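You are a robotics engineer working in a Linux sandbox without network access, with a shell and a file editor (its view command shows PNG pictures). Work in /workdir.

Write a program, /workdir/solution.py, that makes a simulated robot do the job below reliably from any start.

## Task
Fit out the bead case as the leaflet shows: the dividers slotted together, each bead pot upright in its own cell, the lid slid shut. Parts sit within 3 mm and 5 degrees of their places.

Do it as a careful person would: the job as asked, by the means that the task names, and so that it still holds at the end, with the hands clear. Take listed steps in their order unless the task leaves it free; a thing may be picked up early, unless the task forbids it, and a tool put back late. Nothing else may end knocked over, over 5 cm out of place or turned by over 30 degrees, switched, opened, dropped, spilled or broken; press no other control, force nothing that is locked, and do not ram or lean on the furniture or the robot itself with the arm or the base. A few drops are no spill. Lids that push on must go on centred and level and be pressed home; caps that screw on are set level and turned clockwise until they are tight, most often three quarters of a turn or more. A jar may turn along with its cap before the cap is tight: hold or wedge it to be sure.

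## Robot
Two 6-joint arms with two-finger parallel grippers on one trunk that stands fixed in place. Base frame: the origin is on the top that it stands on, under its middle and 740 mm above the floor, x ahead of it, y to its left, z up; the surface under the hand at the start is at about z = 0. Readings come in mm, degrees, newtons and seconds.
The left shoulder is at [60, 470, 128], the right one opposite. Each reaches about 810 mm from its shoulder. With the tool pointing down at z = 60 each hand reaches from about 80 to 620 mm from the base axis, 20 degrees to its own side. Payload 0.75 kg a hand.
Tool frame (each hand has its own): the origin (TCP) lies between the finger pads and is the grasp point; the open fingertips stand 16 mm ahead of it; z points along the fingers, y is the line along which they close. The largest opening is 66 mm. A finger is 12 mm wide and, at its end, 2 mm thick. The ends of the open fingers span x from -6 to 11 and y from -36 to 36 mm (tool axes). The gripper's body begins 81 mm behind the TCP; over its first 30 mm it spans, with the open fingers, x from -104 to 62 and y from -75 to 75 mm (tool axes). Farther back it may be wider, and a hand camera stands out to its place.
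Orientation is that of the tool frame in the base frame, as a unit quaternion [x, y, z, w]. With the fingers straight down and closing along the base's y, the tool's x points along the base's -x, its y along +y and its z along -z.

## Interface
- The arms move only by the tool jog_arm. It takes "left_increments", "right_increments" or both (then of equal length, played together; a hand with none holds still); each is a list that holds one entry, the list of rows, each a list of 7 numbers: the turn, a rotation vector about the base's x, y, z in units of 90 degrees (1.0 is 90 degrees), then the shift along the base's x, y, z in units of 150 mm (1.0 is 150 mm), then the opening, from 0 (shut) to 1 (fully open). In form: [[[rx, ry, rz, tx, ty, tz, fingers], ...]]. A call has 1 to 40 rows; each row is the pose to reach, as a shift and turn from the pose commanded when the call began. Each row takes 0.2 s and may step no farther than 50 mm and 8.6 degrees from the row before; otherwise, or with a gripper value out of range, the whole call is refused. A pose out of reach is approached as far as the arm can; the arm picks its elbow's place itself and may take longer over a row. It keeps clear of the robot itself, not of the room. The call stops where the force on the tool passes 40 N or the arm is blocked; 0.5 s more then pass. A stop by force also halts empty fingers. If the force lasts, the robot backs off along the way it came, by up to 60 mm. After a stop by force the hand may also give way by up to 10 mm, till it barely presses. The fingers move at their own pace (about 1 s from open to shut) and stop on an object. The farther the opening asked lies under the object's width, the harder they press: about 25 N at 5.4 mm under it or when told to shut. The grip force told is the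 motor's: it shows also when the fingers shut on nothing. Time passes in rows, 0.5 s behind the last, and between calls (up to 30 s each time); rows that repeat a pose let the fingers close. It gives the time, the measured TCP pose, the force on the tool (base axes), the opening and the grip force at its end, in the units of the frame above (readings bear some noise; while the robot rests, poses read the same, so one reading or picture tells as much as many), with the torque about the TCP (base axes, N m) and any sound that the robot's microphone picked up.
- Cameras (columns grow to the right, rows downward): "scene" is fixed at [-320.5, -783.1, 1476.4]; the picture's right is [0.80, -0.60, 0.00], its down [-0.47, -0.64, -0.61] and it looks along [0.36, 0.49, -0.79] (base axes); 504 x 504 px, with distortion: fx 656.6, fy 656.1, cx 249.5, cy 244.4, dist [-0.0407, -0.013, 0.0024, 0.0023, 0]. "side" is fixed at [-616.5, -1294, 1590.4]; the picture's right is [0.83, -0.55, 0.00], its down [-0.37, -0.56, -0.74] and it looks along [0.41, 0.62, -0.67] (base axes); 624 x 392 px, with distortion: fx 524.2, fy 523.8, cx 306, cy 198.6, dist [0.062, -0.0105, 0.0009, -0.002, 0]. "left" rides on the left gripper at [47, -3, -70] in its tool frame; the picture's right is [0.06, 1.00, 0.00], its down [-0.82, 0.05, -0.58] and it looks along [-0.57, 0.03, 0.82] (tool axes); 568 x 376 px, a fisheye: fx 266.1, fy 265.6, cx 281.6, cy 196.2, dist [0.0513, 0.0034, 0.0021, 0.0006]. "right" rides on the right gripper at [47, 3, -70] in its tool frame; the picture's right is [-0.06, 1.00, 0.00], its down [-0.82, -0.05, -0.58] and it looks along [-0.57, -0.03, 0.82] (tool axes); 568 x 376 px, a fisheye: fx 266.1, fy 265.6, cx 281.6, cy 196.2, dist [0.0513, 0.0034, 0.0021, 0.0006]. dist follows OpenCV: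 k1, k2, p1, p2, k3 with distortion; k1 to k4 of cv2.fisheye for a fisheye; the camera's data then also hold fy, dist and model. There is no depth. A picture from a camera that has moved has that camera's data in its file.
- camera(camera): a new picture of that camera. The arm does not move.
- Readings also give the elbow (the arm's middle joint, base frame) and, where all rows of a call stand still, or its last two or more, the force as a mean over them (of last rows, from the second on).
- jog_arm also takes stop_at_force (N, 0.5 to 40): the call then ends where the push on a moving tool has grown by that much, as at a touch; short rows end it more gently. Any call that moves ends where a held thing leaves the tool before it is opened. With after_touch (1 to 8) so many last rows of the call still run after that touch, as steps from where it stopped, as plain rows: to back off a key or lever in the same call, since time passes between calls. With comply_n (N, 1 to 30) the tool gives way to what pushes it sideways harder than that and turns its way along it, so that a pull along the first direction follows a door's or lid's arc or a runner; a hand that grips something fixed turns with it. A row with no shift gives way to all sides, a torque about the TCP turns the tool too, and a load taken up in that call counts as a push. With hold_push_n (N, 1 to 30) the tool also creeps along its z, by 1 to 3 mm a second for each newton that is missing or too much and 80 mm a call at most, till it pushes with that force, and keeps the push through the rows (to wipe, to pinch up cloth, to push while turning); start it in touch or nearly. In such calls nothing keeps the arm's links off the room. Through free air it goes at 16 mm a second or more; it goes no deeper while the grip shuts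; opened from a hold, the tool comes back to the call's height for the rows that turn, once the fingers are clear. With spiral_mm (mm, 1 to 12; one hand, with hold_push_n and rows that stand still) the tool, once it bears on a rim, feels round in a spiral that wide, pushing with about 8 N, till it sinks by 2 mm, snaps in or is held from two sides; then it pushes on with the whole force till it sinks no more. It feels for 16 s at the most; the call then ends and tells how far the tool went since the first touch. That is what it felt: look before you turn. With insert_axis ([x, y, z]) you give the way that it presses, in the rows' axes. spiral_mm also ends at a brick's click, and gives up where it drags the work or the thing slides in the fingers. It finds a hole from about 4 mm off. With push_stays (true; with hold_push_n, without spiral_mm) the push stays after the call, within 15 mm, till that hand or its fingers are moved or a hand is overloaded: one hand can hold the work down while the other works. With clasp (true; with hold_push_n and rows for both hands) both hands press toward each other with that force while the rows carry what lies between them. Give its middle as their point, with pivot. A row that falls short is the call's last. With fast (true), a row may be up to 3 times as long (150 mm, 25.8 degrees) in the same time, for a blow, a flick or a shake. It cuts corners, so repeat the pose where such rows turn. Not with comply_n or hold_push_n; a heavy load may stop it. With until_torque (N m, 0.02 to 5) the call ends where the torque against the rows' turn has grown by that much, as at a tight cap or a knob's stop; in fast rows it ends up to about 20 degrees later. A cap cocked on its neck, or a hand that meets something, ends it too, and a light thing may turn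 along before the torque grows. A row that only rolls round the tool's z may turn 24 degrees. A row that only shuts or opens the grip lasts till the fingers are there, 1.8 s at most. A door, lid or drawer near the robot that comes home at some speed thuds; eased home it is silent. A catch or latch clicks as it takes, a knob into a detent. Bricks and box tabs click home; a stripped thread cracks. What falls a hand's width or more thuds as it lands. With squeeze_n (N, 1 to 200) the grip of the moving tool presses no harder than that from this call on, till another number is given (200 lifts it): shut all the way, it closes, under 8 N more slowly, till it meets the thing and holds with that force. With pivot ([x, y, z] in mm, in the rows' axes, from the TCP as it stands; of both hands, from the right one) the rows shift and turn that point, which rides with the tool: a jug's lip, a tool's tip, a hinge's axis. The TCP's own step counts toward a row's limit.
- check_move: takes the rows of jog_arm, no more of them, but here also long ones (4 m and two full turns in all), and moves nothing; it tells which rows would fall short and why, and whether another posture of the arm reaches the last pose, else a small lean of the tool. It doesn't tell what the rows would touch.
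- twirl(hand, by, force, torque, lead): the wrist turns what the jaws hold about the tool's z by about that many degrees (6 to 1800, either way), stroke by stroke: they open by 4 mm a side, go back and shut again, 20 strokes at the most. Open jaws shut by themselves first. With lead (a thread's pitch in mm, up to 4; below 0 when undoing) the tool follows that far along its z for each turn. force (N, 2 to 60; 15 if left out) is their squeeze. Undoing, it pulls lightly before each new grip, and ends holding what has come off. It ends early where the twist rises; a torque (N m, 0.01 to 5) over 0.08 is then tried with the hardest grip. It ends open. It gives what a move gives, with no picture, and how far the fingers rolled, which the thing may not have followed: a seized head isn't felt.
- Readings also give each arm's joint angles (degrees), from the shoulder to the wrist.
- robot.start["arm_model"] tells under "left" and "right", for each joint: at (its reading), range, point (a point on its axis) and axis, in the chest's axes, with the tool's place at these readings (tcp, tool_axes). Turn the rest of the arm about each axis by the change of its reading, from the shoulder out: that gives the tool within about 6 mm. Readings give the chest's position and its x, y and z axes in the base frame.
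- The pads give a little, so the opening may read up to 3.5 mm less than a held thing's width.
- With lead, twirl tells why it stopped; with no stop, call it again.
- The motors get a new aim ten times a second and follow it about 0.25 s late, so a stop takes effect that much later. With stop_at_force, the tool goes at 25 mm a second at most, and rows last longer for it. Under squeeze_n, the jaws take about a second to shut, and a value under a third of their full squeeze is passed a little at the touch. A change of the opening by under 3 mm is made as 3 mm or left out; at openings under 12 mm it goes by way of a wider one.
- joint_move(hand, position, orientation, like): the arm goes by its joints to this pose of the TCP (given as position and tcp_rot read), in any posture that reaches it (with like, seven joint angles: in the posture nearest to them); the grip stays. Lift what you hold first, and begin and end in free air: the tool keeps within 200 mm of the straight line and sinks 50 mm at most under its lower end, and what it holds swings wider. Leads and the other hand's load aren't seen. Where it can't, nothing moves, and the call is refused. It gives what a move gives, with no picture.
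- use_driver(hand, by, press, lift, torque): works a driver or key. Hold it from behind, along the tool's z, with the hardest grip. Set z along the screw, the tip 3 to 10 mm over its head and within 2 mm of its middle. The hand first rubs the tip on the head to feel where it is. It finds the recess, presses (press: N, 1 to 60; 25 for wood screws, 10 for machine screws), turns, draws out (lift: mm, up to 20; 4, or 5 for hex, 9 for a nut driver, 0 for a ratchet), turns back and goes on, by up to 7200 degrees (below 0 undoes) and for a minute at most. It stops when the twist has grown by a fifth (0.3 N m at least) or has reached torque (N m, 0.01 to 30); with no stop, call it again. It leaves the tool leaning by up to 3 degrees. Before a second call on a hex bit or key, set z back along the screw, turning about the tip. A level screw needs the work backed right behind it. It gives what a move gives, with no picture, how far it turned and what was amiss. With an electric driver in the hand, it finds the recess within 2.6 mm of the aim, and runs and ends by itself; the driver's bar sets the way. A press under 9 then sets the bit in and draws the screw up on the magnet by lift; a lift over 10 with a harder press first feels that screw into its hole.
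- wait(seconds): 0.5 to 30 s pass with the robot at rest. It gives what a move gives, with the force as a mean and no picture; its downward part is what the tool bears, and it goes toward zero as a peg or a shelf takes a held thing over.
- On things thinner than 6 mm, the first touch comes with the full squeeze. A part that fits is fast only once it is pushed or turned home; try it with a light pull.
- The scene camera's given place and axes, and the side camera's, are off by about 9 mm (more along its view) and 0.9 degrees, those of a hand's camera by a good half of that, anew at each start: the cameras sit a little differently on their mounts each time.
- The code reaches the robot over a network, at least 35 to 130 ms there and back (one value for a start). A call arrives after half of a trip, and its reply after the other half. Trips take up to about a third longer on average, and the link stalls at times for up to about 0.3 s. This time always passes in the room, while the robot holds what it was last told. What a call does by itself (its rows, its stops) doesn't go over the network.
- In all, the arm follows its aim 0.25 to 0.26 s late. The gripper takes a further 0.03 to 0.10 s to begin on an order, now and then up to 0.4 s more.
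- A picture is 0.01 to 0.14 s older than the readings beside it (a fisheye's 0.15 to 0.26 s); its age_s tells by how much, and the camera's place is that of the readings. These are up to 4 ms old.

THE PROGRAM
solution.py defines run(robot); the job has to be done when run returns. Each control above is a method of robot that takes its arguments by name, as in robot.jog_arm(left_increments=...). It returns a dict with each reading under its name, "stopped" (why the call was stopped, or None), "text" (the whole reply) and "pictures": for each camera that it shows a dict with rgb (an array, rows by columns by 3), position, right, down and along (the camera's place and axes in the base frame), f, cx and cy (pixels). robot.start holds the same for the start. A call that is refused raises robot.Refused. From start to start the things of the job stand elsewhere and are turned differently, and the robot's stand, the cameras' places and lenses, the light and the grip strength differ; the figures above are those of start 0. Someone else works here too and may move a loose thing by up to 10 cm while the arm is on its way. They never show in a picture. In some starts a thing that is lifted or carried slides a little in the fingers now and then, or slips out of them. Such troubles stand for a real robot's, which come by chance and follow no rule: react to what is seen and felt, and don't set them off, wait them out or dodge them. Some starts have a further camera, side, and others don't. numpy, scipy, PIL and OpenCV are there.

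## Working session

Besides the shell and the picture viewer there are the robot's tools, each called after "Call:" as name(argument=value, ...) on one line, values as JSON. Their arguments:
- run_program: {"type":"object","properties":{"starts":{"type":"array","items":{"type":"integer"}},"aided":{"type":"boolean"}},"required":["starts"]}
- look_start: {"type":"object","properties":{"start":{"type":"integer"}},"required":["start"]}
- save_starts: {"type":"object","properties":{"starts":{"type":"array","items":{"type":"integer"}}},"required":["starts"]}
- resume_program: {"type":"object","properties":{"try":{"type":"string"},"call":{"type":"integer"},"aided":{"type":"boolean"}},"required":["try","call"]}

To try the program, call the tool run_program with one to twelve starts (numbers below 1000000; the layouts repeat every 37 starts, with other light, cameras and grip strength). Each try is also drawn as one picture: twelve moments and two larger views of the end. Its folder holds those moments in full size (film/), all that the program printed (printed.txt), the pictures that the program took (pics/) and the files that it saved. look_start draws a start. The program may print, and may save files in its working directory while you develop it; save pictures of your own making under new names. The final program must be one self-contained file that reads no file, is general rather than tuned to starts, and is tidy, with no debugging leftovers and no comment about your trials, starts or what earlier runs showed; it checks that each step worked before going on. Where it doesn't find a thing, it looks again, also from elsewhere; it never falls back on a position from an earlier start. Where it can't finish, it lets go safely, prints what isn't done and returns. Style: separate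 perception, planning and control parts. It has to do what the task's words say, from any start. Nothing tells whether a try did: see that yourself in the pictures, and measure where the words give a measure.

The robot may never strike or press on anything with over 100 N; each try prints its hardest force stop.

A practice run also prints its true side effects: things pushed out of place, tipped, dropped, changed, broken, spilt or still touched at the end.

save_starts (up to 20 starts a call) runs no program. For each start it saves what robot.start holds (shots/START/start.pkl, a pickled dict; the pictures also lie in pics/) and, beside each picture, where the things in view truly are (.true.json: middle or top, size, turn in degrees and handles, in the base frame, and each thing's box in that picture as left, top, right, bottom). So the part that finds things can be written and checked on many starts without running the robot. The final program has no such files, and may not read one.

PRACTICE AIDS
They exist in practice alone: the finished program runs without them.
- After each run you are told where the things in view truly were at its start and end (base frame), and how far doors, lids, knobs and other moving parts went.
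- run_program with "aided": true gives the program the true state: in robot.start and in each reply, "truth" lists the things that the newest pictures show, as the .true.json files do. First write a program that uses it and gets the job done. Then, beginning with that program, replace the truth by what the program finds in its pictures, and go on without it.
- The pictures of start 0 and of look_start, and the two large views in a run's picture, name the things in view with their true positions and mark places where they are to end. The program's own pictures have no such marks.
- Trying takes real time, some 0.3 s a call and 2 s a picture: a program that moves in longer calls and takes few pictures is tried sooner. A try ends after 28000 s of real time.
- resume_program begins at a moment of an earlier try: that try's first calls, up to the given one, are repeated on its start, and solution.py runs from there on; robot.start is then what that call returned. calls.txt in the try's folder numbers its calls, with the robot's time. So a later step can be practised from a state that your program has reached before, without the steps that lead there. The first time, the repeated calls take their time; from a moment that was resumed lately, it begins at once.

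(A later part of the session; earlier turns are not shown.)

```bash
cd /workdir && sed -n 1000,1450p solution.py
```

```text
        uncalibrated = thing is self.case and spread[0, 0] + spread[1, 1] > 0.6
        tracker = track_widely if uncalibrated else track
        fit = tracker(view.picture, thing.shape, thing.colour, expected, 1.5 * spread, self.screen(view, thing))
        if fit is None or fit.count < thing.shape.least:
            return None
        if fit.quality >= enough:
            self.belief.absorb(pose_of, names, fit)
        return fit

    def follow(self, views, thing, roams, enough):
        """Fits a thing that may have moved by one of the roams, preferring the first ones.

        Gives the quality of the fit, or None if no view shows the thing."""
        before, outcomes, counts = self.belief.save(), [], []
        for rank, roam in enumerate(roams):
            thing.loosen(roam)
            fits = [fit for view in views if (fit := self.see(view, thing, enough - 0.05))]
            if fits:
                counts.append(sum(fit.count for fit in fits))
                quality = np.average([fit.quality for fit in fits], weights=[fit.count * (fit.quality + 0.01) for fit in fits])
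                quality *= min(1, counts[-1] / (0.8 * counts[0]))
                outcomes.append((quality - 0.07 * rank, quality, self.belief.save()))
            self.belief.restore(before)
            if not outcomes or max(outcome[0] for outcome in outcomes) > 0.72 - 0.14 * rank:
                break
        _, quality, after = max(outcomes, key=lambda outcome: outcome[0], default=(0, None, before))
        if outcomes and quality >= enough:
            self.belief.restore(after)
        return quality

    def align(self, views, divider):
        """A divider's long edges fit anywhere along it; tries where on that line its ends and slots fit too."""
        offsets, scores, spread = np.arange(-33, 34, 3), 0, np.diag(np.square([0.2, 0.5, 0.2, 0.4, 1.0, 0.4]))
        for view in views:
            expected, blocked = inverse(view.camera()) @ divider.pose(), self.screen(view, divider)
            fits = [track(view.picture, divider.shape, divider.colour, expected @ shift(y=y), spread, blocked) for y in offsets]
            scores += np.array([(fit.quality - 0.25) * fit.count if fit else 0 for fit in fits])
        if abs(offset := offsets[np.argmax(scores + 4 * (offsets == 0))]) > 3:
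            divider.put(divider.pose() @ shift(y=offset), (1, 0.5, 0.3, 0.5, 2.5, 0.5), divider.carrier)
            for view in views:
                self.see(view, divider, 0.25)

    def vagueness(self, view, thing):
        """How far off, in mm, a thing's outline might be after a fit in this view."""
        trace = Trace(view.picture, thing.shape, inverse(view.camera()) @ thing.pose(), self.screen(view, thing))
        lever = np.r_[[math.radians(thing.shape.radius)] * 3, 1, 1, 1]
        weight = trace.weight(np.minimum(trace.share, 1)) / np.outer(lever, lever) + np.eye(6) / 9
        return math.sqrt(np.linalg.inv(weight).trace())

    def see_fingers(self, view):
        """Learns how the camera sits on the hand from the fingers in its picture."""
        pose_of, names = (lambda value: inverse(view.wrist.mount(value))), [(view.side, "mount")]
        fit = track(Picture(view.data), fingers_shape(view.gap), WOOD, *self.belief.predict(pose_of, names))
        if fit is None or fit.quality < 0.5:
            return False
        self.belief.absorb(pose_of, names, fit)
        view.develop(view.gains)
        return True

    def balance(self, view):
        """Learns a camera's colour cast from the case's rim; a part of that cast is only the light there."""
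        pixels, seen = view.locate(apply(self.case.pose(), CASE_RIM))
        colours = Picture.sample(view.picture.rgb, pixels[seen]) / view.gains
        if len(colours) > 8 and np.median(colours, 0).max() < 240:
            gains = (WOOD_RGB / np.median(colours, 0)) ** 0.6 * USUAL_GAINS ** 0.4
            self.casts[view.side].append(gains / gains.mean())
            self.gains[view.side] = np.median(self.casts[view.side], 0)

    def recalibrate(self, views):
        """Fits all views anew and learns the arms' errors again, linearised at what is known now."""
        facts, now = [], self.belief.value()
        for view in views:
            view.develop(self.gains[view.side])
            pose_of, names = (lambda value, wrist=view.wrist: inverse(wrist.mount(value))), [(view.side, "mount")]
            if view.gap > 60 and sum(fact[2] == names for fact in facts) < 3:
                fit = track(Picture(view.data), fingers_shape(view.gap), WOOD, pose_of(now), np.eye(6))
                facts.append((view, pose_of, names, fit))
            for thing, doubt in ((self.case, free_doubt(3.5, 0.85)), (self.board, free_doubt(1.7, 0.4))):
                pose_of, names = self.relation(view, thing)
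                fit = track(view.picture, thing.shape, thing.colour, pose_of(now), np.diag(doubt ** 2), self.screen(view, thing))
                facts.append((view, pose_of, names, fit))
        readings = [(wrist, wrist.q, wrist.gap) for wrist in self.wrists.values()]
        for _ in range(2):
            around = self.belief.mean.copy()
            for wrist in self.wrists.values():
                wrist.forget()
            for thing in (self.case, self.board):
                self.belief.reset(thing.name, level_doubt(30, 10))
            for view, pose_of, names, fit in facts:
                view.wrist.note(view.q, view.gap)
                if fit is not None and fit.quality > 0.58 and fit.count > 60:
                    self.belief.absorb(pose_of, names, fit, around)
            for wrist, q, gap in readings:
                wrist.note(q, gap)

    def adopt(self, thing, guesses, views, enough=0.5, good=1.0, looks=3):
        """Tries guesses (pose, doubt) in the fullest views and keeps the best; gives its quality."""
        before = self.belief.save()
        best, best_quality = (thing.local, thing.carrier, before), 0.0
        for pose, doubt in guesses:
            self.belief.restore(before)
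            thing.put(pose, doubt)
            seen = {}
            for view in fullest(views, thing):
                if fit := self.see(view, thing, 0.35):
                    seen[view] = fit.quality
                if len(seen) == looks or max(seen.values(), default=1) < (0.25, 0.4)[len(seen) > 1]:
                    break
            quality = np.mean(list(seen.values())) - 0.05 / len(seen) if seen else 0.0
            if quality > max(best_quality, enough) and self.plausible(thing, seen):
                best, best_quality = (thing.local, None, self.belief.save()), quality
                if quality >= good:
                    break
        thing.local, thing.carrier, after = best
        self.belief.restore(after)
        return best_quality

    def plausible(self, thing, views):
        """A part lies within no other, a divider is not the board's rim and hides the mat, a pot has its own colour."""
        if thing not in self.parts:
            return True
        if Solids(self.placed(thing)).gap(apply(thing.pose(), thing.shape.inside)) < (4 if thing.shape.slim else 1):
            return False
        if thing.shape.slim:
            colours = np.concatenate([self.colours(view, thing) for view in views])
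            bare = np.sum(GREEN_MAT.distance(colours) < np.minimum(thing.colour.distance(colours), 2))
            return bare < 0.2 * len(colours) and abs(abs(apply(inverse(self.board.pose()), thing.pose()[:3, 3])[0]) - 158) > 10
        paints = [paint for view in views if (paint := self.paint(view, thing)) is not None] if is_pot(thing) else []
        return not paints or min(self.pots, key=lambda pot: pot.colour.distance(np.array(paints)).mean()) is thing

    def colours(self, view, thing):
        """The colours at those of a thing's inner points that show."""
        pixels, seen = view.locate(apply(thing.pose(), thing.shape.inside), self.screen(view, thing))
        return Picture.sample(view.picture.rgb, pixels[seen])

    def paint(self, view, pot):
        """The colour that a pot shows; None if it is mostly hidden."""
        colours = self.colours(view, pot)
        return np.median(colours, 0) if len(colours) > 0.8 * len(pot.shape.inside) else None

    def cap_evidence(self, view, pot):
        """Above zero if the end that is taken for the cap has the neck line and no beads."""
        eye = apply(inverse(pot.pose()), view.camera()[:3, 3])
        angles = math.atan2(eye[1], eye[0]) + np.linspace(-0.8, 0.8, 25)
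        heights = np.arange(6.0, 17.1, 0.5)
        marks = []
        for end in (1, -1):
            points = np.array([[(17 * math.cos(a), 17 * math.sin(a), end * z) for z in heights] for a in angles])
            pixels, seen = view.locate(apply(pot.pose(), points))
            if not seen.all():
                return 0.0
            change = np.diff(np.log(Picture.sample(view.picture.rgb, pixels) + 10), axis=1)
            common = change.mean(0)
            marks.append(np.abs(common[heights[1:] < 13]).mean() - np.abs(change - common)[:, heights[1:] > 12].mean())
        return 100 * (marks[0] - marks[1])

    def ground(self, point):
        """The height of what lies under a point: the case's floor, the board or the table."""
        for thing, half, height in ((self.case, (76, 88), BOARD_TOP + CASE_FLOOR), (self.board, (160, 400), BOARD_TOP)):
            if (np.abs(apply(inverse(thing.pose()), point)[:2]) < half).all():
                return height
        return 0.0

    def pot_guesses(self, pot, mosaic, fixtures):
        """A pot stands or lies where its colour shows; one that fell may also be on its cap or lean on something."""
        fixed, loose = Solids(fixtures), Solids(self.placed())
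        spots = [pose[:3, 3] for pose in mosaic.sweep(pot, (24, 34, 44, 54, 64) if pot.fell else [24], [0], 40)]
        spots = [spot for spot in spots if fixed.gap(spot * [(1, 1, 0.2)]) > 12 and loose.gap(spot + [(0, 0, 5)]) > 8]
        for spot in spots[:8]:
            place = shift(*spot[:2], self.ground(spot))
            yield from ((place @ shift(z=20) @ turn(y=tilt), level_doubt(5, 0.1, 0.4)) for tilt in (0, 180)[:1 + pot.fell])
            yield from ((place @ shift(z=17.7) @ turn(z=yaw) @ turn(y=90), lying_doubt(5, 18)) for yaw in range(0, 360, 45))
        for spot, (tilt, step) in itertools.product(spots[:2 * pot.fell], LEANINGS):
            for yaw in range(0, 360, step):
                yield shift(*spot + (0, 0, 4)) @ turn(z=yaw) @ turn(y=tilt), np.array([15, 15, 1, 6, 6, 6])

    def find_case(self, view, x, y):
        """Looks through a view for the case, somewhere about a point."""
        mosaic = Mosaic([view], (x - 260, x + 260, y - 380, y + 380), 5.0)
        poses = mosaic.sweep(self.case, [BOARD_TOP], range(-30, 31, 6), 3)
        return self.adopt(self.case, [(pose, level_doubt(15, 5)) for pose in poses], [view], enough=0.55, looks=1) > 0

    def find(self, things, views, region, fixtures):
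        """Looks through views for things whose places are not known."""
        mosaic = Mosaic(views, region, 3.5, lambda view: self.screen(view, None, fixtures))
        yaws = heading(self.board.pose()) + np.arange(-12, 13, 4)
        for thing in things:
            if is_pot(thing):
                guesses = list(self.pot_guesses(thing, mosaic, fixtures))
            else:
                height = BOARD_TOP + (LID_REST if thing is self.lid else DIVIDER_HIGH)
                guesses = [(pose, level_doubt(4, 2.5)) for pose in mosaic.sweep(thing, [height], yaws, 8)]
            if self.adopt(thing, guesses, views, enough=0.38, good=0.68 if thing.fell else 0.52) and thing.shape.slim:
                self.align(fullest(views, thing)[:3], thing)


# ======================================================================================
# Planning
# ======================================================================================

SAFE_HEIGHT, OVER_POTS, MARGINS = 80.0, 62.0, (20, 8, 4)
FOOT_BARRED, FOOT_FREE = 0.0, 35.0
LONG_SLOTS = [shift(x, 0, CASE_FLOOR + DIVIDER_HIGH) for x in (26, -26)]
SHORT_SLOTS = [shift(0, y, CASE_FLOOR + DIVIDER_HIGH) @ turn(z=90) for y in (30, -30)]
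CELLS = [shift(x, y, CASE_FLOOR + 20) for x in (52, 0, -52) for y in (60, 0, -60)]
LID_SHUT, LID_AT_MOUTH, MOUTH_MIDDLE = shift(0, -4, 48.0), 184.0, 2.9
GROUND = Solid([(-900, 900, -1200, 1200, -200, -BOARD_TOP), (-160, 160, -400, 400, -BOARD_TOP, 0)])
WALLS = Solid([(375, 600, -1200, 1200, -20, 1200), (-900, 600, 680, 900, -20, 1200)])
LEAFLET = shift(185, 30, -BOARD_TOP) @ turn(y=30), Solid([(0, 150, -177, 177, 0, 380)])
UNEXPLORED = Solid([(-900, 900, -1200, 1200, -200, 105), (530, 900, -1200, 1200, 0, 1200), (-900, 900, 640, 900, 0, 1200)])


@dataclass
class Grip:
    """The tool's pose on a part, what it costs, and the part's width between the fingers."""
    pose: np.ndarray
    cost: float
    width: float


@dataclass
class Handling:
    """How a kind of part is held: its grips, its symmetries, and the fingers' play around it."""
    grips: list
    spins: list
    approach_plays: tuple
    release_plays: tuple


def pinch(point, yaw=0.0, pitch=0.0, roll=0.0, beyond=0.0):
    """The tool's pose with the middle of its fingertips at a point, or a little beyond it."""
    return shift(*point) @ downward(yaw, pitch, roll) @ shift(z=beyond) @ shift(*-TIP)


BRACE = pinch((0, 101, 44), -90, -22)
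POT_HANDLING = Handling(
    [Grip(pinch((0, 0, 13.5), 0, pitch, roll), abs(pitch) / 80 + abs(roll) / 50, 35)
     for pitch in (0, -12, 12, -24, 24) for roll in (0, -5, 5)]
    + [Grip(pinch((0, 0, 13), 0, pitch, beyond=2), 0.4, 35) for pitch in (-45, 45, -55, 55)]
    + [Grip(pinch((0, 0, 0), 0, pitch, beyond=4), 0.2, 35) for pitch in (-90, 90, -75, 75, -105, 105)]
    + [Grip(pinch((0, 0, -11), 0, pitch, beyond=2), 0.4, 35) for pitch in (-130, 130, 180)]
    + [Grip(pinch((0, 0, 0), yaw, pitch, beyond=-5.5), 0.9, 33) for pitch in (-90, 90) for yaw in (0, 7.5)]
    + [Grip(pinch((0, 0, 0), roll=roll, beyond=beyond), 0.4 - beyond / 20, 39.2)
       for roll in (-90, 90) for beyond in (2, -6, -11.5)],
    [turn(z=yaw) for yaw in range(0, 360, 15)], (23, 15, 8, 4.5), (11, 6, 3.6))
DIVIDER_HANDLING = Handling(
    [Grip(pinch((0, 0, 1), 90, pitch), abs(pitch) / 80, 4) for pitch in (0, -12, 12, -24, 24, -34, 34)],
    [turn(), turn(z=180)], (20, 12), (11,))
LID_HANDLING = Handling(
    [Grip(pinch((0, -75, 7), yaw, pitch), abs(pitch) / 80, 13.2) for yaw in (0, 180) for pitch in (0, -12, 12)],
    [turn()], (21,), (11,))


def handling(thing):
    return POT_HANDLING if is_pot(thing) else DIVIDER_HANDLING if thing.shape.slim else LID_HANDLING


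@dataclass
class Stance:
    """How an arm meets a part that lies at some pose."""
    cost: float
    spin: np.ndarray
    gap: float
    rise: float
    room: float


@dataclass
class Move:
    """One hand takes a part and sets it down at a pose."""
    side: str
    grip: Grip
    take: Stance
    pose: np.ndarray
    leave: Stance


def strain(q):
    """A cost for an arm that is stretched out or whose wrist is nearly straight or much turned."""
    return 0.02 * max(0, 48 - q[2]) + 0.02 * max(0, 30 - q[4]) + 0.002 * abs(q[3]) + 0.0005 * abs(q[5])


class Planner:
    """Chooses grips, places to look from and ways that keep clear of everything known."""

    def __init__(self, world, permits):
        self.world, self.permits, self.random = world, permits, np.random.default_rng(1)
        self.explored, self.stands, self.failures, self.spare = False, {}, [], 7.0

    def fixtures(self):
        placed = [(shift(), post(60, 0, 1200))]
        for wrist in self.world.wrists.values():
            foot = shift(*wrist.arm.shoulder[:2])
            placed += [(foot, post(108, 0, 20)), (foot, post(68, 0, 165))]
        if not self.explored:
            return placed + [(shift(), UNEXPLORED)]
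        board = self.world.board.pose()
        return placed + list(self.stands.values()) + [(board, WALLS), (board @ LEAFLET[0], LEAFLET[1])]

    def note_stand(self, thing):
        """A part that is ready to hand rests on low holders; they stay in the way."""
        low, high = thing.shape.skin.min(0), thing.shape.skin.max(0)
        top = BOARD_TOP + LID_REST - thing.pose()[2, 3]
        self.stands[thing] = thing.pose(), Solid([(low[0] - 9, high[0] + 9, low[1], high[1], top - 20, top)])

    def obstacles(self, *without, extra=()):
        ground = [(self.world.board.pose(), GROUND)] if self.explored else []
        return Solids(self.fixtures() + ground + self.world.placed(*without) + list(extra))

    def airspace(self, side, *without, other_at=()):
        """What an arm on its way must avoid, also wherever a pot may have been put meanwhile."""
        other = self.world.wrists[self.world.other(side)]
        arms = [(pose, Solid(solid.solid + (-20, 20) * 3, solid.rounding and solid.rounding + 20))
                for q in (other.q, *other_at) for pose, solid in other.solids(q, other.gap)]
        return self.obstacles(*without, extra=[*arms, (shift(), Solid([(-900, 900, -1200, 1200, -200, OVER_POTS)]))])

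    def comfortable(self, side, q, foot_room=FOOT_FREE):
        """Whether each joint has some range to spare, with the elbow bent and the wrist unflipped."""
        arm = self.world.wrists[side].arm
        within = (arm.limits[:, 0] + 6 < q).all() and (q < arm.limits[:, 1] - 6).all()
        return within and q[2] > 27 and abs(q[3]) < 110 and q[4] > 15 and (q[2] < 100 or arm.foot_room(q) > foot_room)

    def reach(self, side, tool, foot_room=FOOT_FREE):
        q = self.world.wrists[side].readings(tool)
        return q if q is not None and self.comfortable(side, q, foot_room) else None

    def allowed(self, side, tool, rise, gap):
        """Whether the robot lets a hand go down to a pose near its own foot, with a little to spare."""
        wrist = self.world.wrists[side]
        nearer = shift(*self.spare * unit((wrist.arm.shoulder - tool[:3, 3]) * (1, 1, 0))) @ tool
        postures = [wrist.readings(shift(z=height) @ nearer) for height in (rise + 100, rise, rise / 2, 0)]
        return all(q is not None for q in postures) and self.permits(side, postures, gap)

    def clearance(self, side, q, gap, solids, load=None):
        """How far an arm, its hand and the points of its load keep from the solids."""
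        wrist = self.world.wrists[side]
        base, (elbow, joint, _, tool) = wrist.links(q)
        fingers, body = hand_skin(round(gap))
        tool = base @ tool
        limbs = solids.distances(apply(base, np.linspace(elbow, joint, 5))).min(0) - (65, 35, 35, 35, 40)
        room = min(solids.gap(apply(tool, fingers)), solids.gap(apply(tool, body)) - 5, limbs.min())
        return room if load is None else min(room, solids.gap(apply(tool, load)))

    def lifted(self, side, q, height):
        """A posture above another: straight above, or else swung up about the shoulder."""
        tool = self.world.wrists[side].pose(q=q)
        straight = self.reach(side, shift(z=height) @ tool, FOOT_BARRED)
        return straight if straight is not None else q - (0, math.degrees(height / 550), 0, 0, 0, 0)

    def rest(self, side):
        """A posture in which an arm is out of the way."""
        arm = self.world.wrists[side].arm
        return arm.solve(shift(*arm.shoulder[:2] * (1, 0.92) + (270, 0), 280) @ downward())

    def line(self, side, a, b, step):
        """Postures on the straight way between two others, about a step apart at the tool."""
        arm = self.world.wrists[side].arm
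        tools = np.array([arm.forward(q)[:3, 3] for q in np.linspace(a, b, 5)])
        count = math.ceil(max(np.linalg.norm(np.diff(tools, axis=0), axis=1).sum(), 4.5 * np.abs(b - a).max(), 1) / step)
        return np.linspace(a, b, count + 1)[1:]

    def path(self, side, goal, gap, thing=None):
        """Corners of a free way from an arm's posture to another."""
        wrist = self.world.wrists[side]
        solids = self.airspace(side, thing)
        load = thing and apply(inverse(wrist.pose()) @ thing.pose(), thing.shape.skin)

        def room(q):
            return min(self.clearance(side, q, gap, solids, load), wrist.arm.foot_room(q) - FOOT_FREE + 10)

        ends = [(wrist.arm.forward(q), room(q) - 3) for q in (wrist.q, goal)]

        @functools.cache
        def leeway(a, b):
            """The least clearance on a leg; near either end, only what is less than there counts."""
            least = math.inf
            for q in self.line(side, np.array(a), np.array(b), 18):
                tool, here = wrist.arm.forward(q), room(q)
                if here < min(at_end + 0.15 * apart(tool, end)[0] for end, at_end in ends):
                    least = min(least, here)
                    if least < MARGINS[-1]:
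                        break
            return least

        ups, downs = ([tuple(self.lifted(side, q, h) if h else q) for h in (0, 35, 80, 150)] for q in (wrist.q, goal))
        middles = [(), (self.lifted(side, (wrist.q + goal) / 2, 120),), (self.rest(side),)]
        ways = sorted(itertools.product(range(3), range(4), range(4)), key=lambda way: 3 * way[0] + way[1] + way[2])
        for _ in range(40):
            near = (wrist.q, goal)[self.random.integers(2)]
            q = near + (self.rest(side) - near) * self.random.uniform(0, 0.6) + self.random.normal(0, 10, 6)
            if self.comfortable(side, q):
                ways += [(len(middles), k, k) for k in (0, 2)]
                middles.append((q,))
        for margin, (middle, i, j) in itertools.product(MARGINS, ways):
            corners = list(dict.fromkeys([ups[0], ups[i], *map(tuple, middles[middle]), downs[j], downs[0]]))
            if all(leeway(a, b) >= margin for a, b in zip(corners, corners[1:])):
                return np.array(corners)
        raise Trouble(f"the {side} arm has no free way")

    def stance(self, side, thing, pose, grip, plays, solids):
        """The easiest way to have a part at a pose in a grip; None if there is none."""
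        rise = max(SAFE_HEIGHT - apply(pose, thing.shape.skin)[:, 2].min(), 25)
        arm, gaps, options, best = self.world.wrists[side].arm, np.add(plays, grip.width), [], None
        for spin in handling(thing).spins:
            tool = pose @ spin @ grip.pose
            aslant = abs(tool[2, 1]) > 0.2 or tool[2, 2] > -0.55
            if not aslant and (high := self.reach(side, shift(z=rise) @ tool, FOOT_BARRED)) is not None:
                if (low := self.reach(side, tool, FOOT_BARRED)) is not None:
                    cramped = max(0, FOOT_FREE - min(arm.foot_room(low), arm.foot_room(high)))
                    failed = sum(side == hand and np.less(apart(tool, tried), (15, 8)).all() for hand, tried in self.failures)
                    options.append((strain(low) + 0.3 * strain(high) + 0.015 * cramped + 0.3 * failed, cramped, spin, low, high))
        for effort, cramped, spin, low, high in sorted(options, key=lambda option: option[0]):
            if best and effort >= best.cost:
                break
            headroom = self.clearance(side, high, gaps[0], solids)
            effort += 0.03 * max(0, 25 - headroom)
            for rank, gap in enumerate(gaps if headroom > 6 else ()):
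                if best is None or effort + 0.15 * rank < best.cost:
                    room = self.clearance(side, low, gap, solids)
                    if -2.5 < room < 12:
                        room = min(room, *(self.clearance(side, low, g, solids) for g in np.linspace(grip.width, gap, 4)[:3]))
                    cost = effort + 0.15 * rank + 0.04 * max(0, 8 - room) + 0.25 * max(0, 2 - room)
                    if room > (-2.5 if thing.shape.slim else -0.3) and (best is None or cost < best.cost):
                        if not cramped or self.allowed(side, pose @ spin @ grip.pose, rise, gap):
                            best = Stance(cost, spin, gap, rise, room)
        return best

    def route(self, thing, target, waystations):
        """The first move of the cheapest series that brings a part to a target, if need be by waystations."""
        kind, solids, wrists = handling(thing), self.obstacles(thing), self.world.wrists
        poses = [thing.pose(), target, *waystations]
        holds = list(itertools.product(SIDES, kind.grips))
        free_holds = range(len(holds))
        holds += [(side, Grip(inverse(poses[0]) @ wrist.pose(), 0, wrist.gap + 0.5))
                  for side, wrist in wrists.items() if thing.carrier is wrist]

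        @functools.cache
        def stance(place, hold, taking):
            if place == 0 and len(holds) > len(free_holds):
                return Stance(0, turn(), 0, 0, 0) if hold not in free_holds else None
            side, grip = holds[hold]
            return self.stance(side, thing, poses[place], grip, kind.approach_plays if taking else kind.release_plays, solids)

        def moves(a, b):
            for hold in range(len(holds)) if a == 0 else free_holds:
                if (take := stance(a, hold, True)) and (leave := stance(b, hold, False)):
                    side, grip = holds[hold]
                    yield 1 + grip.cost + take.cost + leave.cost, Move(side, grip, take, poses[b], leave)

        last = 1 + min((holds[k][1].cost + end.cost for k in free_holds if (end := stance(1, k, False))), default=math.inf)
        ticket, done = itertools.count(), set()
```

```bash
cd /workdir && sed -n 1450,1850p solution.py
```

```text
        ticket, done = itertools.count(), set()
        queue = [(0, next(ticket), 0, None, 0, None)]
        while queue and last < math.inf:
            _, _, spent, origin, place, first = heapq.heappop(queue)
            if origin is not None and place not in done:
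                cost, move = min(moves(origin, place), key=lambda option: option[0], default=(0, None))
                if move:
                    guess = spent + cost + last * (place != 1)
                    heapq.heappush(queue, (guess, next(ticket), spent + cost, None, place, first or move))
            elif place == 1 and origin is None:
                return first
            elif place not in done:
                done.add(place)
                for onward in range(1, len(poses)):
                    guess = spent + (1.8 + last if onward != 1 else 0)
                    heapq.heappush(queue, (guess, next(ticket), spent, place, onward, first))
        self.spare /= 2
        raise Trouble(f"no hand can bring the {thing.name} to its place")

    def free_places(self, thing):
        """Free places on the board or the table: some roomy, some that both arms reach."""
        board, case = self.world.board.pose(), self.world.case.pose()
        local = lattice(np.arange(-225, 140, 15.0), np.arange(-240, 380, 15.0), [25])
        points = apply(board, local[np.abs(np.abs(local[:, 0]) - 160) > 24])
        points = points[(np.abs(apply(inverse(case), points)[:, :2]) > (84, 96)).any(1)]
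        low = [(pose, Solid(solid.solid + (0, 0, 0, 0, 0, 30), solid.rounding)) for pose, solid in self.fixtures()]
        room = Solids(low + self.world.placed(thing)).distances(points).min(0)
        spans = np.array([np.linalg.norm((points - wrist.arm.shoulder)[:, :2], axis=1) for wrist in self.world.wrists.values()])
        spots = []
        for merit, count in ((np.minimum(room, 90) - 0.15 * np.abs(spans.min(0) - 400), 5),
                             (np.minimum(room, 45) - 0.4 * np.maximum(spans.max(0), 500), 4)):
            merit[room < 28] = -math.inf
            for _ in range(count):
                if merit.max() > -math.inf:
                    spots.append(points[np.argmax(merit)])
                    merit[np.linalg.norm(points - spots[-1], axis=1) < 55] = -math.inf
        return [shift(*spot[:2], self.world.ground(spot)) for spot in spots]

    def pot_waystations(self, pot):
        """Poses in which a pot may be stood or laid."""
        places = self.free_places(pot)
        stations = [place @ shift(z=20) for place in places]
        if lean(pot.pose()) > 120:
            stations += [place @ shift(z=20) @ turn(y=180) for place in places[:3]]
        if lean(pot.pose()) > 30:
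            stations += [place @ shift(z=17.8) @ turn(z=yaw) @ turn(y=90) for place in places[:3] for yaw in range(0, 360, 60)]
        return stations

    def vantages(self, blank, target, merit, distances, slant=28, aside=0.0, other_at=(), count=30):
        """Postures from which a camera, as in the view blank, looks at a target; the best first."""
        side, options = blank.side, []
        solids = self.airspace(side, other_at=other_at)
        for _ in range(100 * count):
            attitude = downward(*self.random.uniform((-180, -slant, -slant), (180, slant, slant)))
            ray = unit(np.r_[self.random.uniform((-0.5, -aside), (-0.15, aside)), 1])
            eye = target - apply(attitude, ray) * self.random.uniform(*distances)
            q = self.reach(side, shift(*eye - apply(attitude, blank.wrist.mount_guess[:3, 3])) @ attitude)
            if q is not None and strain(q) < 0.5 and self.clearance(side, q, FULL_GAP, solids) > 25:
                view = copy.copy(blank)
                view.q, view.other_q, view.other_gap = q, blank.other.q, blank.other.gap
                options.append((merit(view), q))
                if len(options) == count:
                    break
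        return [q for _, q in sorted(options, key=lambda option: -option[0])]


# ======================================================================================
# Control
# ======================================================================================

SAG = np.array([0, -0.148, -0.148, 0, 0, 0])
FRICTION = np.array([0.25, 0.3, 0.45, 0.12, 0.13, 0.42])
LOADED_FRICTION = np.array([0, 0.065, 0, 0, 0, 0])
ROW_SHIFT, ROW_TURN, MOST_ROWS = 48.0, 8.3, 40


class Link:
    """The line to the robot; hands each reply's readings to the world model."""

    def __init__(self, robot, world):
        self.robot, self.world = robot, world
        world.note(robot.start)

    def call(self, name, **arguments):
        try:
            reply = getattr(self.robot, name)(**arguments)
        except self.robot.Refused as refusal:
            raise Trouble(f"{name} was refused: {refusal}") from refusal
        if "left_position" in reply:
            self.world.note(reply)
        return reply


class Drive:
    """Moves one arm in the space of its joint readings and makes up for sag and joint friction."""

    def __init__(self, link, wrist):
        self.link, self.wrist, self.arm = link, wrist, wrist.arm
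        self.aim, self.adrift = self.arm.forward(wrist.q), True
        self.opening = min(wrist.gap, FULL_GAP)
        self.bias, self.grit = np.zeros(6), np.ones(6)

    def rows(self, aims, opening):
        """Increments from the present aim; their rotation vectors run on beyond half a turn."""
        rows, last = [], np.zeros(3)
        for pose in aims:
            vector = untwist(pose @ inverse(self.aim))[:3]
            last = min(vector, vector - 360 * unit(vector), key=functools.partial(math.dist, last))
            rows.append([*last / 90, *(pose - self.aim)[:3, 3] / 150, opening / FULL_GAP])
        return {self.wrist.side + "_increments": [rows]}

    def permits(self, postures, opening):
        """Asks the robot whether the arm could go through some postures."""
        way = [*np.linspace(self.wrist.q, postures[0], 9)[1:], *postures[1:]]
        reply = self.link.call("check_move", **self.rows([self.arm.forward(self.resting(q)) for q in way], opening))
        return "fall short" not in reply["text"]

    def play(self, aims):
        """Sends commanded poses as rows."""
        poses, last = [], self.aim
        for pose in aims:
            distance, angle = apart(last, pose)
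            count = max(1, math.ceil(distance / ROW_SHIFT), math.ceil(angle / ROW_TURN))
            poses += [between(last, pose, (k + 1) / count) for k in range(count)]
            last = pose
        while poses:
            chunk = [poses.pop(0)]
            while poses and len(chunk) < MOST_ROWS and apart(self.aim, poses[0])[1] < 170:
                chunk.append(poses.pop(0))
            reply = self.link.call("jog_arm", **self.rows(chunk, self.opening))
            hitch = reply["stopped"] or next((key for key in reply if "out of reach" in key), None)
            if hitch:
                self.aim, self.adrift = self.arm.forward(self.resting(self.wrist.q)), True
                raise Trouble(f"the {self.wrist.side} arm stopped: {hitch}")
            self.aim = chunk[-1]

    def resting(self, q):
        """The command under which the arm rests at some readings."""
        return q + SAG * self.arm.loads(q) + self.bias

    def follow(self, path, learn):
        """Leads each joint by its friction, then rests the aim where no joint creeps on."""
        path, aims = np.array([self.wrist.q, *path]), []
        for k in range(1, len(path)):
            way = np.clip((path[min(k + 1, len(path) - 1)] - path[max(k - 2, 0)]) / 0.1, -1, 1)
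            aims.append(self.resting(path[k]) + way * (FRICTION + LOADED_FRICTION * self.arm.loads(path[k])) * self.grit)
        self.play([self.arm.forward(q) for q in (*aims, aims[-1], *[self.resting(path[-1])] * 3)])
        if learn:
            miss = np.clip(path[-1] - self.wrist.q, -0.5, 0.5) * np.abs(way)
            self.bias += 0.12 * miss
            self.grit = np.clip(self.grit + 0.15 * miss * way, 0.4, 2.0)

    def set_fingers(self, opening):
        self.opening = opening
        self.play([self.aim] * 3)

    def anchor(self):
        """Gives the arm an absolute aim, so that later increments start from a known pose."""
        q = self.resting(self.wrist.q)
        q += max(0, 30 - q[2]) * np.array([0, -0.7, 1, 0, -0.3, 0])
        aim = self.arm.forward(q)
        self.link.call("joint_move", hand=self.wrist.side, position=aim[:3, 3].tolist(),
                       orientation=Rotation.from_matrix(aim[:3, :3]).as_quat().tolist(), like=np.insert(q, 2, 0).tolist())
        self.aim, self.adrift = aim, False


def eased(count):
    """Shares of a way, in steps that begin and end gently."""
    return (1 - np.cos(np.linspace(0, math.pi, count + 1)[1:])) / 2


class Hand:
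    """One arm with its gripper and camera, moved to true poses in the room."""

    def __init__(self, link, planner, side):
        self.link, self.planner, self.side, self.world = link, planner, side, link.world
        self.wrist = self.world.wrists[side]
        self.drive, self.width = Drive(link, self.wrist), 0.0

    @property
    def load(self):
        return next((thing for thing in self.world.parts if thing.carrier is self.wrist), None)

    def grip(self):
        """The tool's pose on its load."""
        if self.load is None:
            raise Trouble(f"the {self.side} hand holds nothing")
        return inverse(self.load.pose()) @ self.wrist.pose()

    def picture(self):
        return View(self.world, self.side, self.link.call("camera", camera=self.side)["pictures"][self.side])

    def follow(self, path, touching=False):
        try:
            self.drive.follow(path, learn=not touching)
        except Trouble:
            self.link.call("wait", seconds=1.0)
            raise
        finally:
            self.check_hold()

    def travel(self, q, gap=FULL_GAP):
        """Goes through free air to a posture; empty fingers open to the gap on the way."""
        if self.drive.adrift:
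            self.drive.anchor()
        load, path = self.load, []
        corners = self.planner.path(self.side, q, self.wrist.gap if load else max(gap, self.wrist.gap), load)
        for a, b in zip(corners, corners[1:]):
            shares = eased(1 + len(self.planner.line(self.side, a, b, 22 if load else 28)))
            path += [a + (b - a) * share for share in shares]
        self.drive.opening = self.drive.opening if load else gap
        self.follow(path or [q])

    def travel_to(self, pose, gap=FULL_GAP):
        q = self.wrist.readings(pose)
        if q is None or q[2] < 22:
            raise Trouble(f"the {self.side} hand cannot reach that far")
        self.travel(q, gap)

    def park(self):
        rest = self.planner.rest(self.side)
        if np.abs(self.wrist.q - rest).max() > 4:
            self.travel(rest)

    def slide(self, pose, step=9.0, touching=False):
        """Moves the tool on a straight line."""
        here = self.wrist.pose()
        distance, angle = apart(here, pose)
        count = max(1, math.ceil(distance / step), math.ceil(angle / 3))
        path = [self.wrist.readings(between(here, pose, share)) for share in eased(count)]
        if any(q is None for q in path):
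            raise Trouble(f"the {self.side} hand cannot reach that far")
        self.follow(path, touching)

    def miss(self, pose):
        """How far the fingertips or the load are from where a tool pose puts them: across and up."""
        here, load = self.wrist.pose(), self.load
        points = apply(inverse(here) @ load.pose(), load.shape.skin) if load else TIP[None]
        errors = apply(here, points) - apply(pose, points)
        return np.linalg.norm(errors[:, :2], axis=1).max(), errors[np.argmax(np.abs(errors[:, 2])), 2]

    def settle(self, pose, across=0.9, up=1.8, tries=5):
        """Corrects until the joints rest near enough to a pose; False if something holds the hand up."""
        for _ in range(tries):
            miss = self.miss(pose)
            if miss[0] < across and abs(miss[1]) < up:
                break
            self.slide(pose)
            if min(miss[1], self.miss(pose)[1]) > 5:
                return False
        return True

    def lift(self, height):
        """Goes straight up, or as far up as the arm reaches."""
        for share in (1.0, 0.8, 0.6, 0.4):
            pose = shift(z=height * share) @ self.wrist.pose()
            q = self.wrist.readings(pose)
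            if q is not None and q[2] > 23:
                return self.slide(pose, touching=True)

    def check_hold(self):
        load = self.load
        if load and not 0.8 * self.width - 2 < self.wrist.gap < self.width + 3:
            load.lose()
            raise Trouble(f"the {load.name} is not in the fingers")

    def grasp(self, thing, spin, grip):
        """Shuts the fingers; they centre the part between them."""
        off = untwist(inverse(thing.pose() @ spin @ grip.pose) @ self.wrist.pose()) * (0, 1, 0, 1, 0, 1)
        self.drive.set_fingers(0.0)
        self.width = grip.width
        thing.put(self.wrist.pose() @ inverse(grip.pose @ twist(off)), free_doubt(0.3, 0.6), self.wrist)
        thing.loosen((0, 1.5, 0, 1, 0, 1))
        self.check_hold()


# ======================================================================================
# The job: looking around
# ======================================================================================

STANDING_ROAMS = [level_doubt(0.1, 0.05, 0.02), level_doubt(4, 2), level_doubt(18, 9)]
LYING_ROAMS = [lying_doubt(0.3, 0.5), lying_doubt(5, 5)]
HELD_ROAMS = [(0.1, 0.3, 0.1, 0.15, 0.05, 0.15), (0.7, 5, 0.7, 3, 0.3, 3), (2, 18, 2, 9, 0.5, 9)]
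OVERVIEWS = (("right", -40), ("left", 100), ("right", -220), ("left", 280))


class Scout:
    """Takes the cameras to where they can find, measure and check things."""

    def __init__(self, world, planner, hands):
        self.world, self.planner, self.hands, self.blank = world, planner, hands, {}

    def look(self, hand):
        """Takes a picture; pots that it shows to be gone from their places count as lost."""
        view, world = hand.picture(), self.world
        for pot in world.pots if world.lid.carrier is None else ():
            if pot.local is not None and pot.carrier in (None, world.case) and apart(view.camera(), pot.pose())[0] < 330:
                paint = world.paint(view, pot)
                if paint is not None and pot.colour.distance(paint) > 3.5 and not ((fit := world.see(view, pot, 1)) and fit.quality > 0.3):
                    pot.lose()
        return view

    def visit(self, side, target, merit, distances, **options):
        """Brings a camera to the best place that it can get to for a look at a target."""
        for q in self.planner.vantages(self.blank[side], target, merit, distances, **options)[:4]:
            try:
                self.hands[side].travel(q)
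                return self.look(self.hands[side])
            except Trouble as trouble:
                print("Looking from elsewhere:", trouble)
        return None

    def alone(self, side):
        """Parks the other hand; this one makes way first if need be."""
        hand, other = self.hands[side], self.hands[self.world.other(side)]
        try:
            other.park()
        except Trouble:
            hand.park()
            other.park()
        return hand

    def calibrate(self):
        """Finds the case and learns both arms' errors from views of it."""
        world, case, views = self.world, self.world.case, []
        for hand in self.hands.values():
            hand.park()
        for side, y in OVERVIEWS * 2:
            if case.local is None:
                hand = self.alone(side)
                hand.travel(hand.wrist.arm.solve(shift(290, y, 270) @ downward()))
                view = self.own_fingers(hand)
                world.find_case(view, 315, y)
        if case.local is None:
            raise Trouble("the case was not found")
        for side in sorted(SIDES, key=lambda side: side != view.side):
            views += self.study_case(self.alone(side))
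        for view in views:
            view.develop(world.gains[view.side])
        x, y = case.pose()[:2, 3]
        mosaic = Mosaic(views, (x - 280, x + 280, y - 600, y + 600), 5.0, world.screen)
        poses = mosaic.sweep(world.board, [BOARD_TOP], heading(case.pose()) + np.arange(-6, 7, 2), 3)
        if not world.adopt(world.board, [(pose, level_doubt(6, 1.5)) for pose in poses], views, good=0.6, looks=6):
            raise Trouble("the board was not found")
        world.recalibrate(views)
        self.planner.explored = True
        return views

    def own_fingers(self, hand):
        """Takes a picture and learns from it how the camera sits on the hand."""
        view = self.blank[hand.side] = hand.picture()
        self.world.see_fingers(view)
        return view

    def study_case(self, hand, wanted=8):
        """Looks at the case from above, then in very different postures; begins anew if the views disagree."""
        world, case, views, postures, misfits = self.world, self.world.case, [], [], 0
        middle = apply(case.pose(), (0, 0, 40))
        above = shift(middle[0] - 35, middle[1] + math.copysign(60, hand.wrist.arm.shoulder[1]), 270) @ downward()
        hand.travel(next(q for share in np.linspace(0, 1, 9) if (q := self.planner.reach(
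            hand.side, between(above, hand.wrist.pose(q=self.planner.rest(hand.side)), share))) is not None))
        view = self.own_fingers(hand)

        def merit(view):
            novelty = min(np.linalg.norm((view.q - q) * (2, 1.5, 1, 1, 1, 0.5)) for q in postures)
            return min(view.locate(apply(case.pose(), case.shape.skin))[1].mean(), 0.85) + 0.001 * min(novelty, 25 * len(postures) + 25)

        for _ in range(5 * wanted):
            postures.append(hand.wrist.q)
            if view and (fit := world.see(view, case, 0.58)) and fit.quality >= 0.58:
                world.balance(view)
                views.append(view)
                if len(views) == wanted:
                    return views
            elif view and (misfits := misfits + 1) in (2, 6):
                views.clear()
                hand.wrist.forget()
                world.see_fingers(view)
            view = self.visit(hand.side, apply(case.pose(), (0, 0, 40)), merit, (200, 290), slant=20)
        raise Trouble(f"the {hand.side} camera does not show the case well")

    def cover(self, points, views, distances):
        """Adds views until each of the points has been seen from near, as far as the arms allow."""
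        def shown(view):
            rays = points - view.camera()[:3, 3]
            length = np.linalg.norm(rays, axis=1)
            near = (length < 1.25 * distances[1]) & (rays[:, 2] < -0.68 * length)
            return near & view.locate(points + (0, 0, 20))[1] & view.locate(points, self.world.screen(view))[1]

        views, unseen = list(views), np.ones(len(points), bool)
        for view in views:
            unseen &= ~shown(view)
        while unseen.any():
            first = points[unseen][np.argmin(points[unseen, 1])]
            around = unseen & (np.linalg.norm(points - first, axis=1) < 170)
            side = SIDES[bool(points[around, 1].mean() < 0)]
            self.alone(side)
            view = self.visit(side, points[around].mean(0), lambda view: shown(view) @ (unseen + 2.0 * around), distances)
            unseen &= np.linalg.norm(points - first, axis=1) > 45
            if view:
                views.append(view)
```

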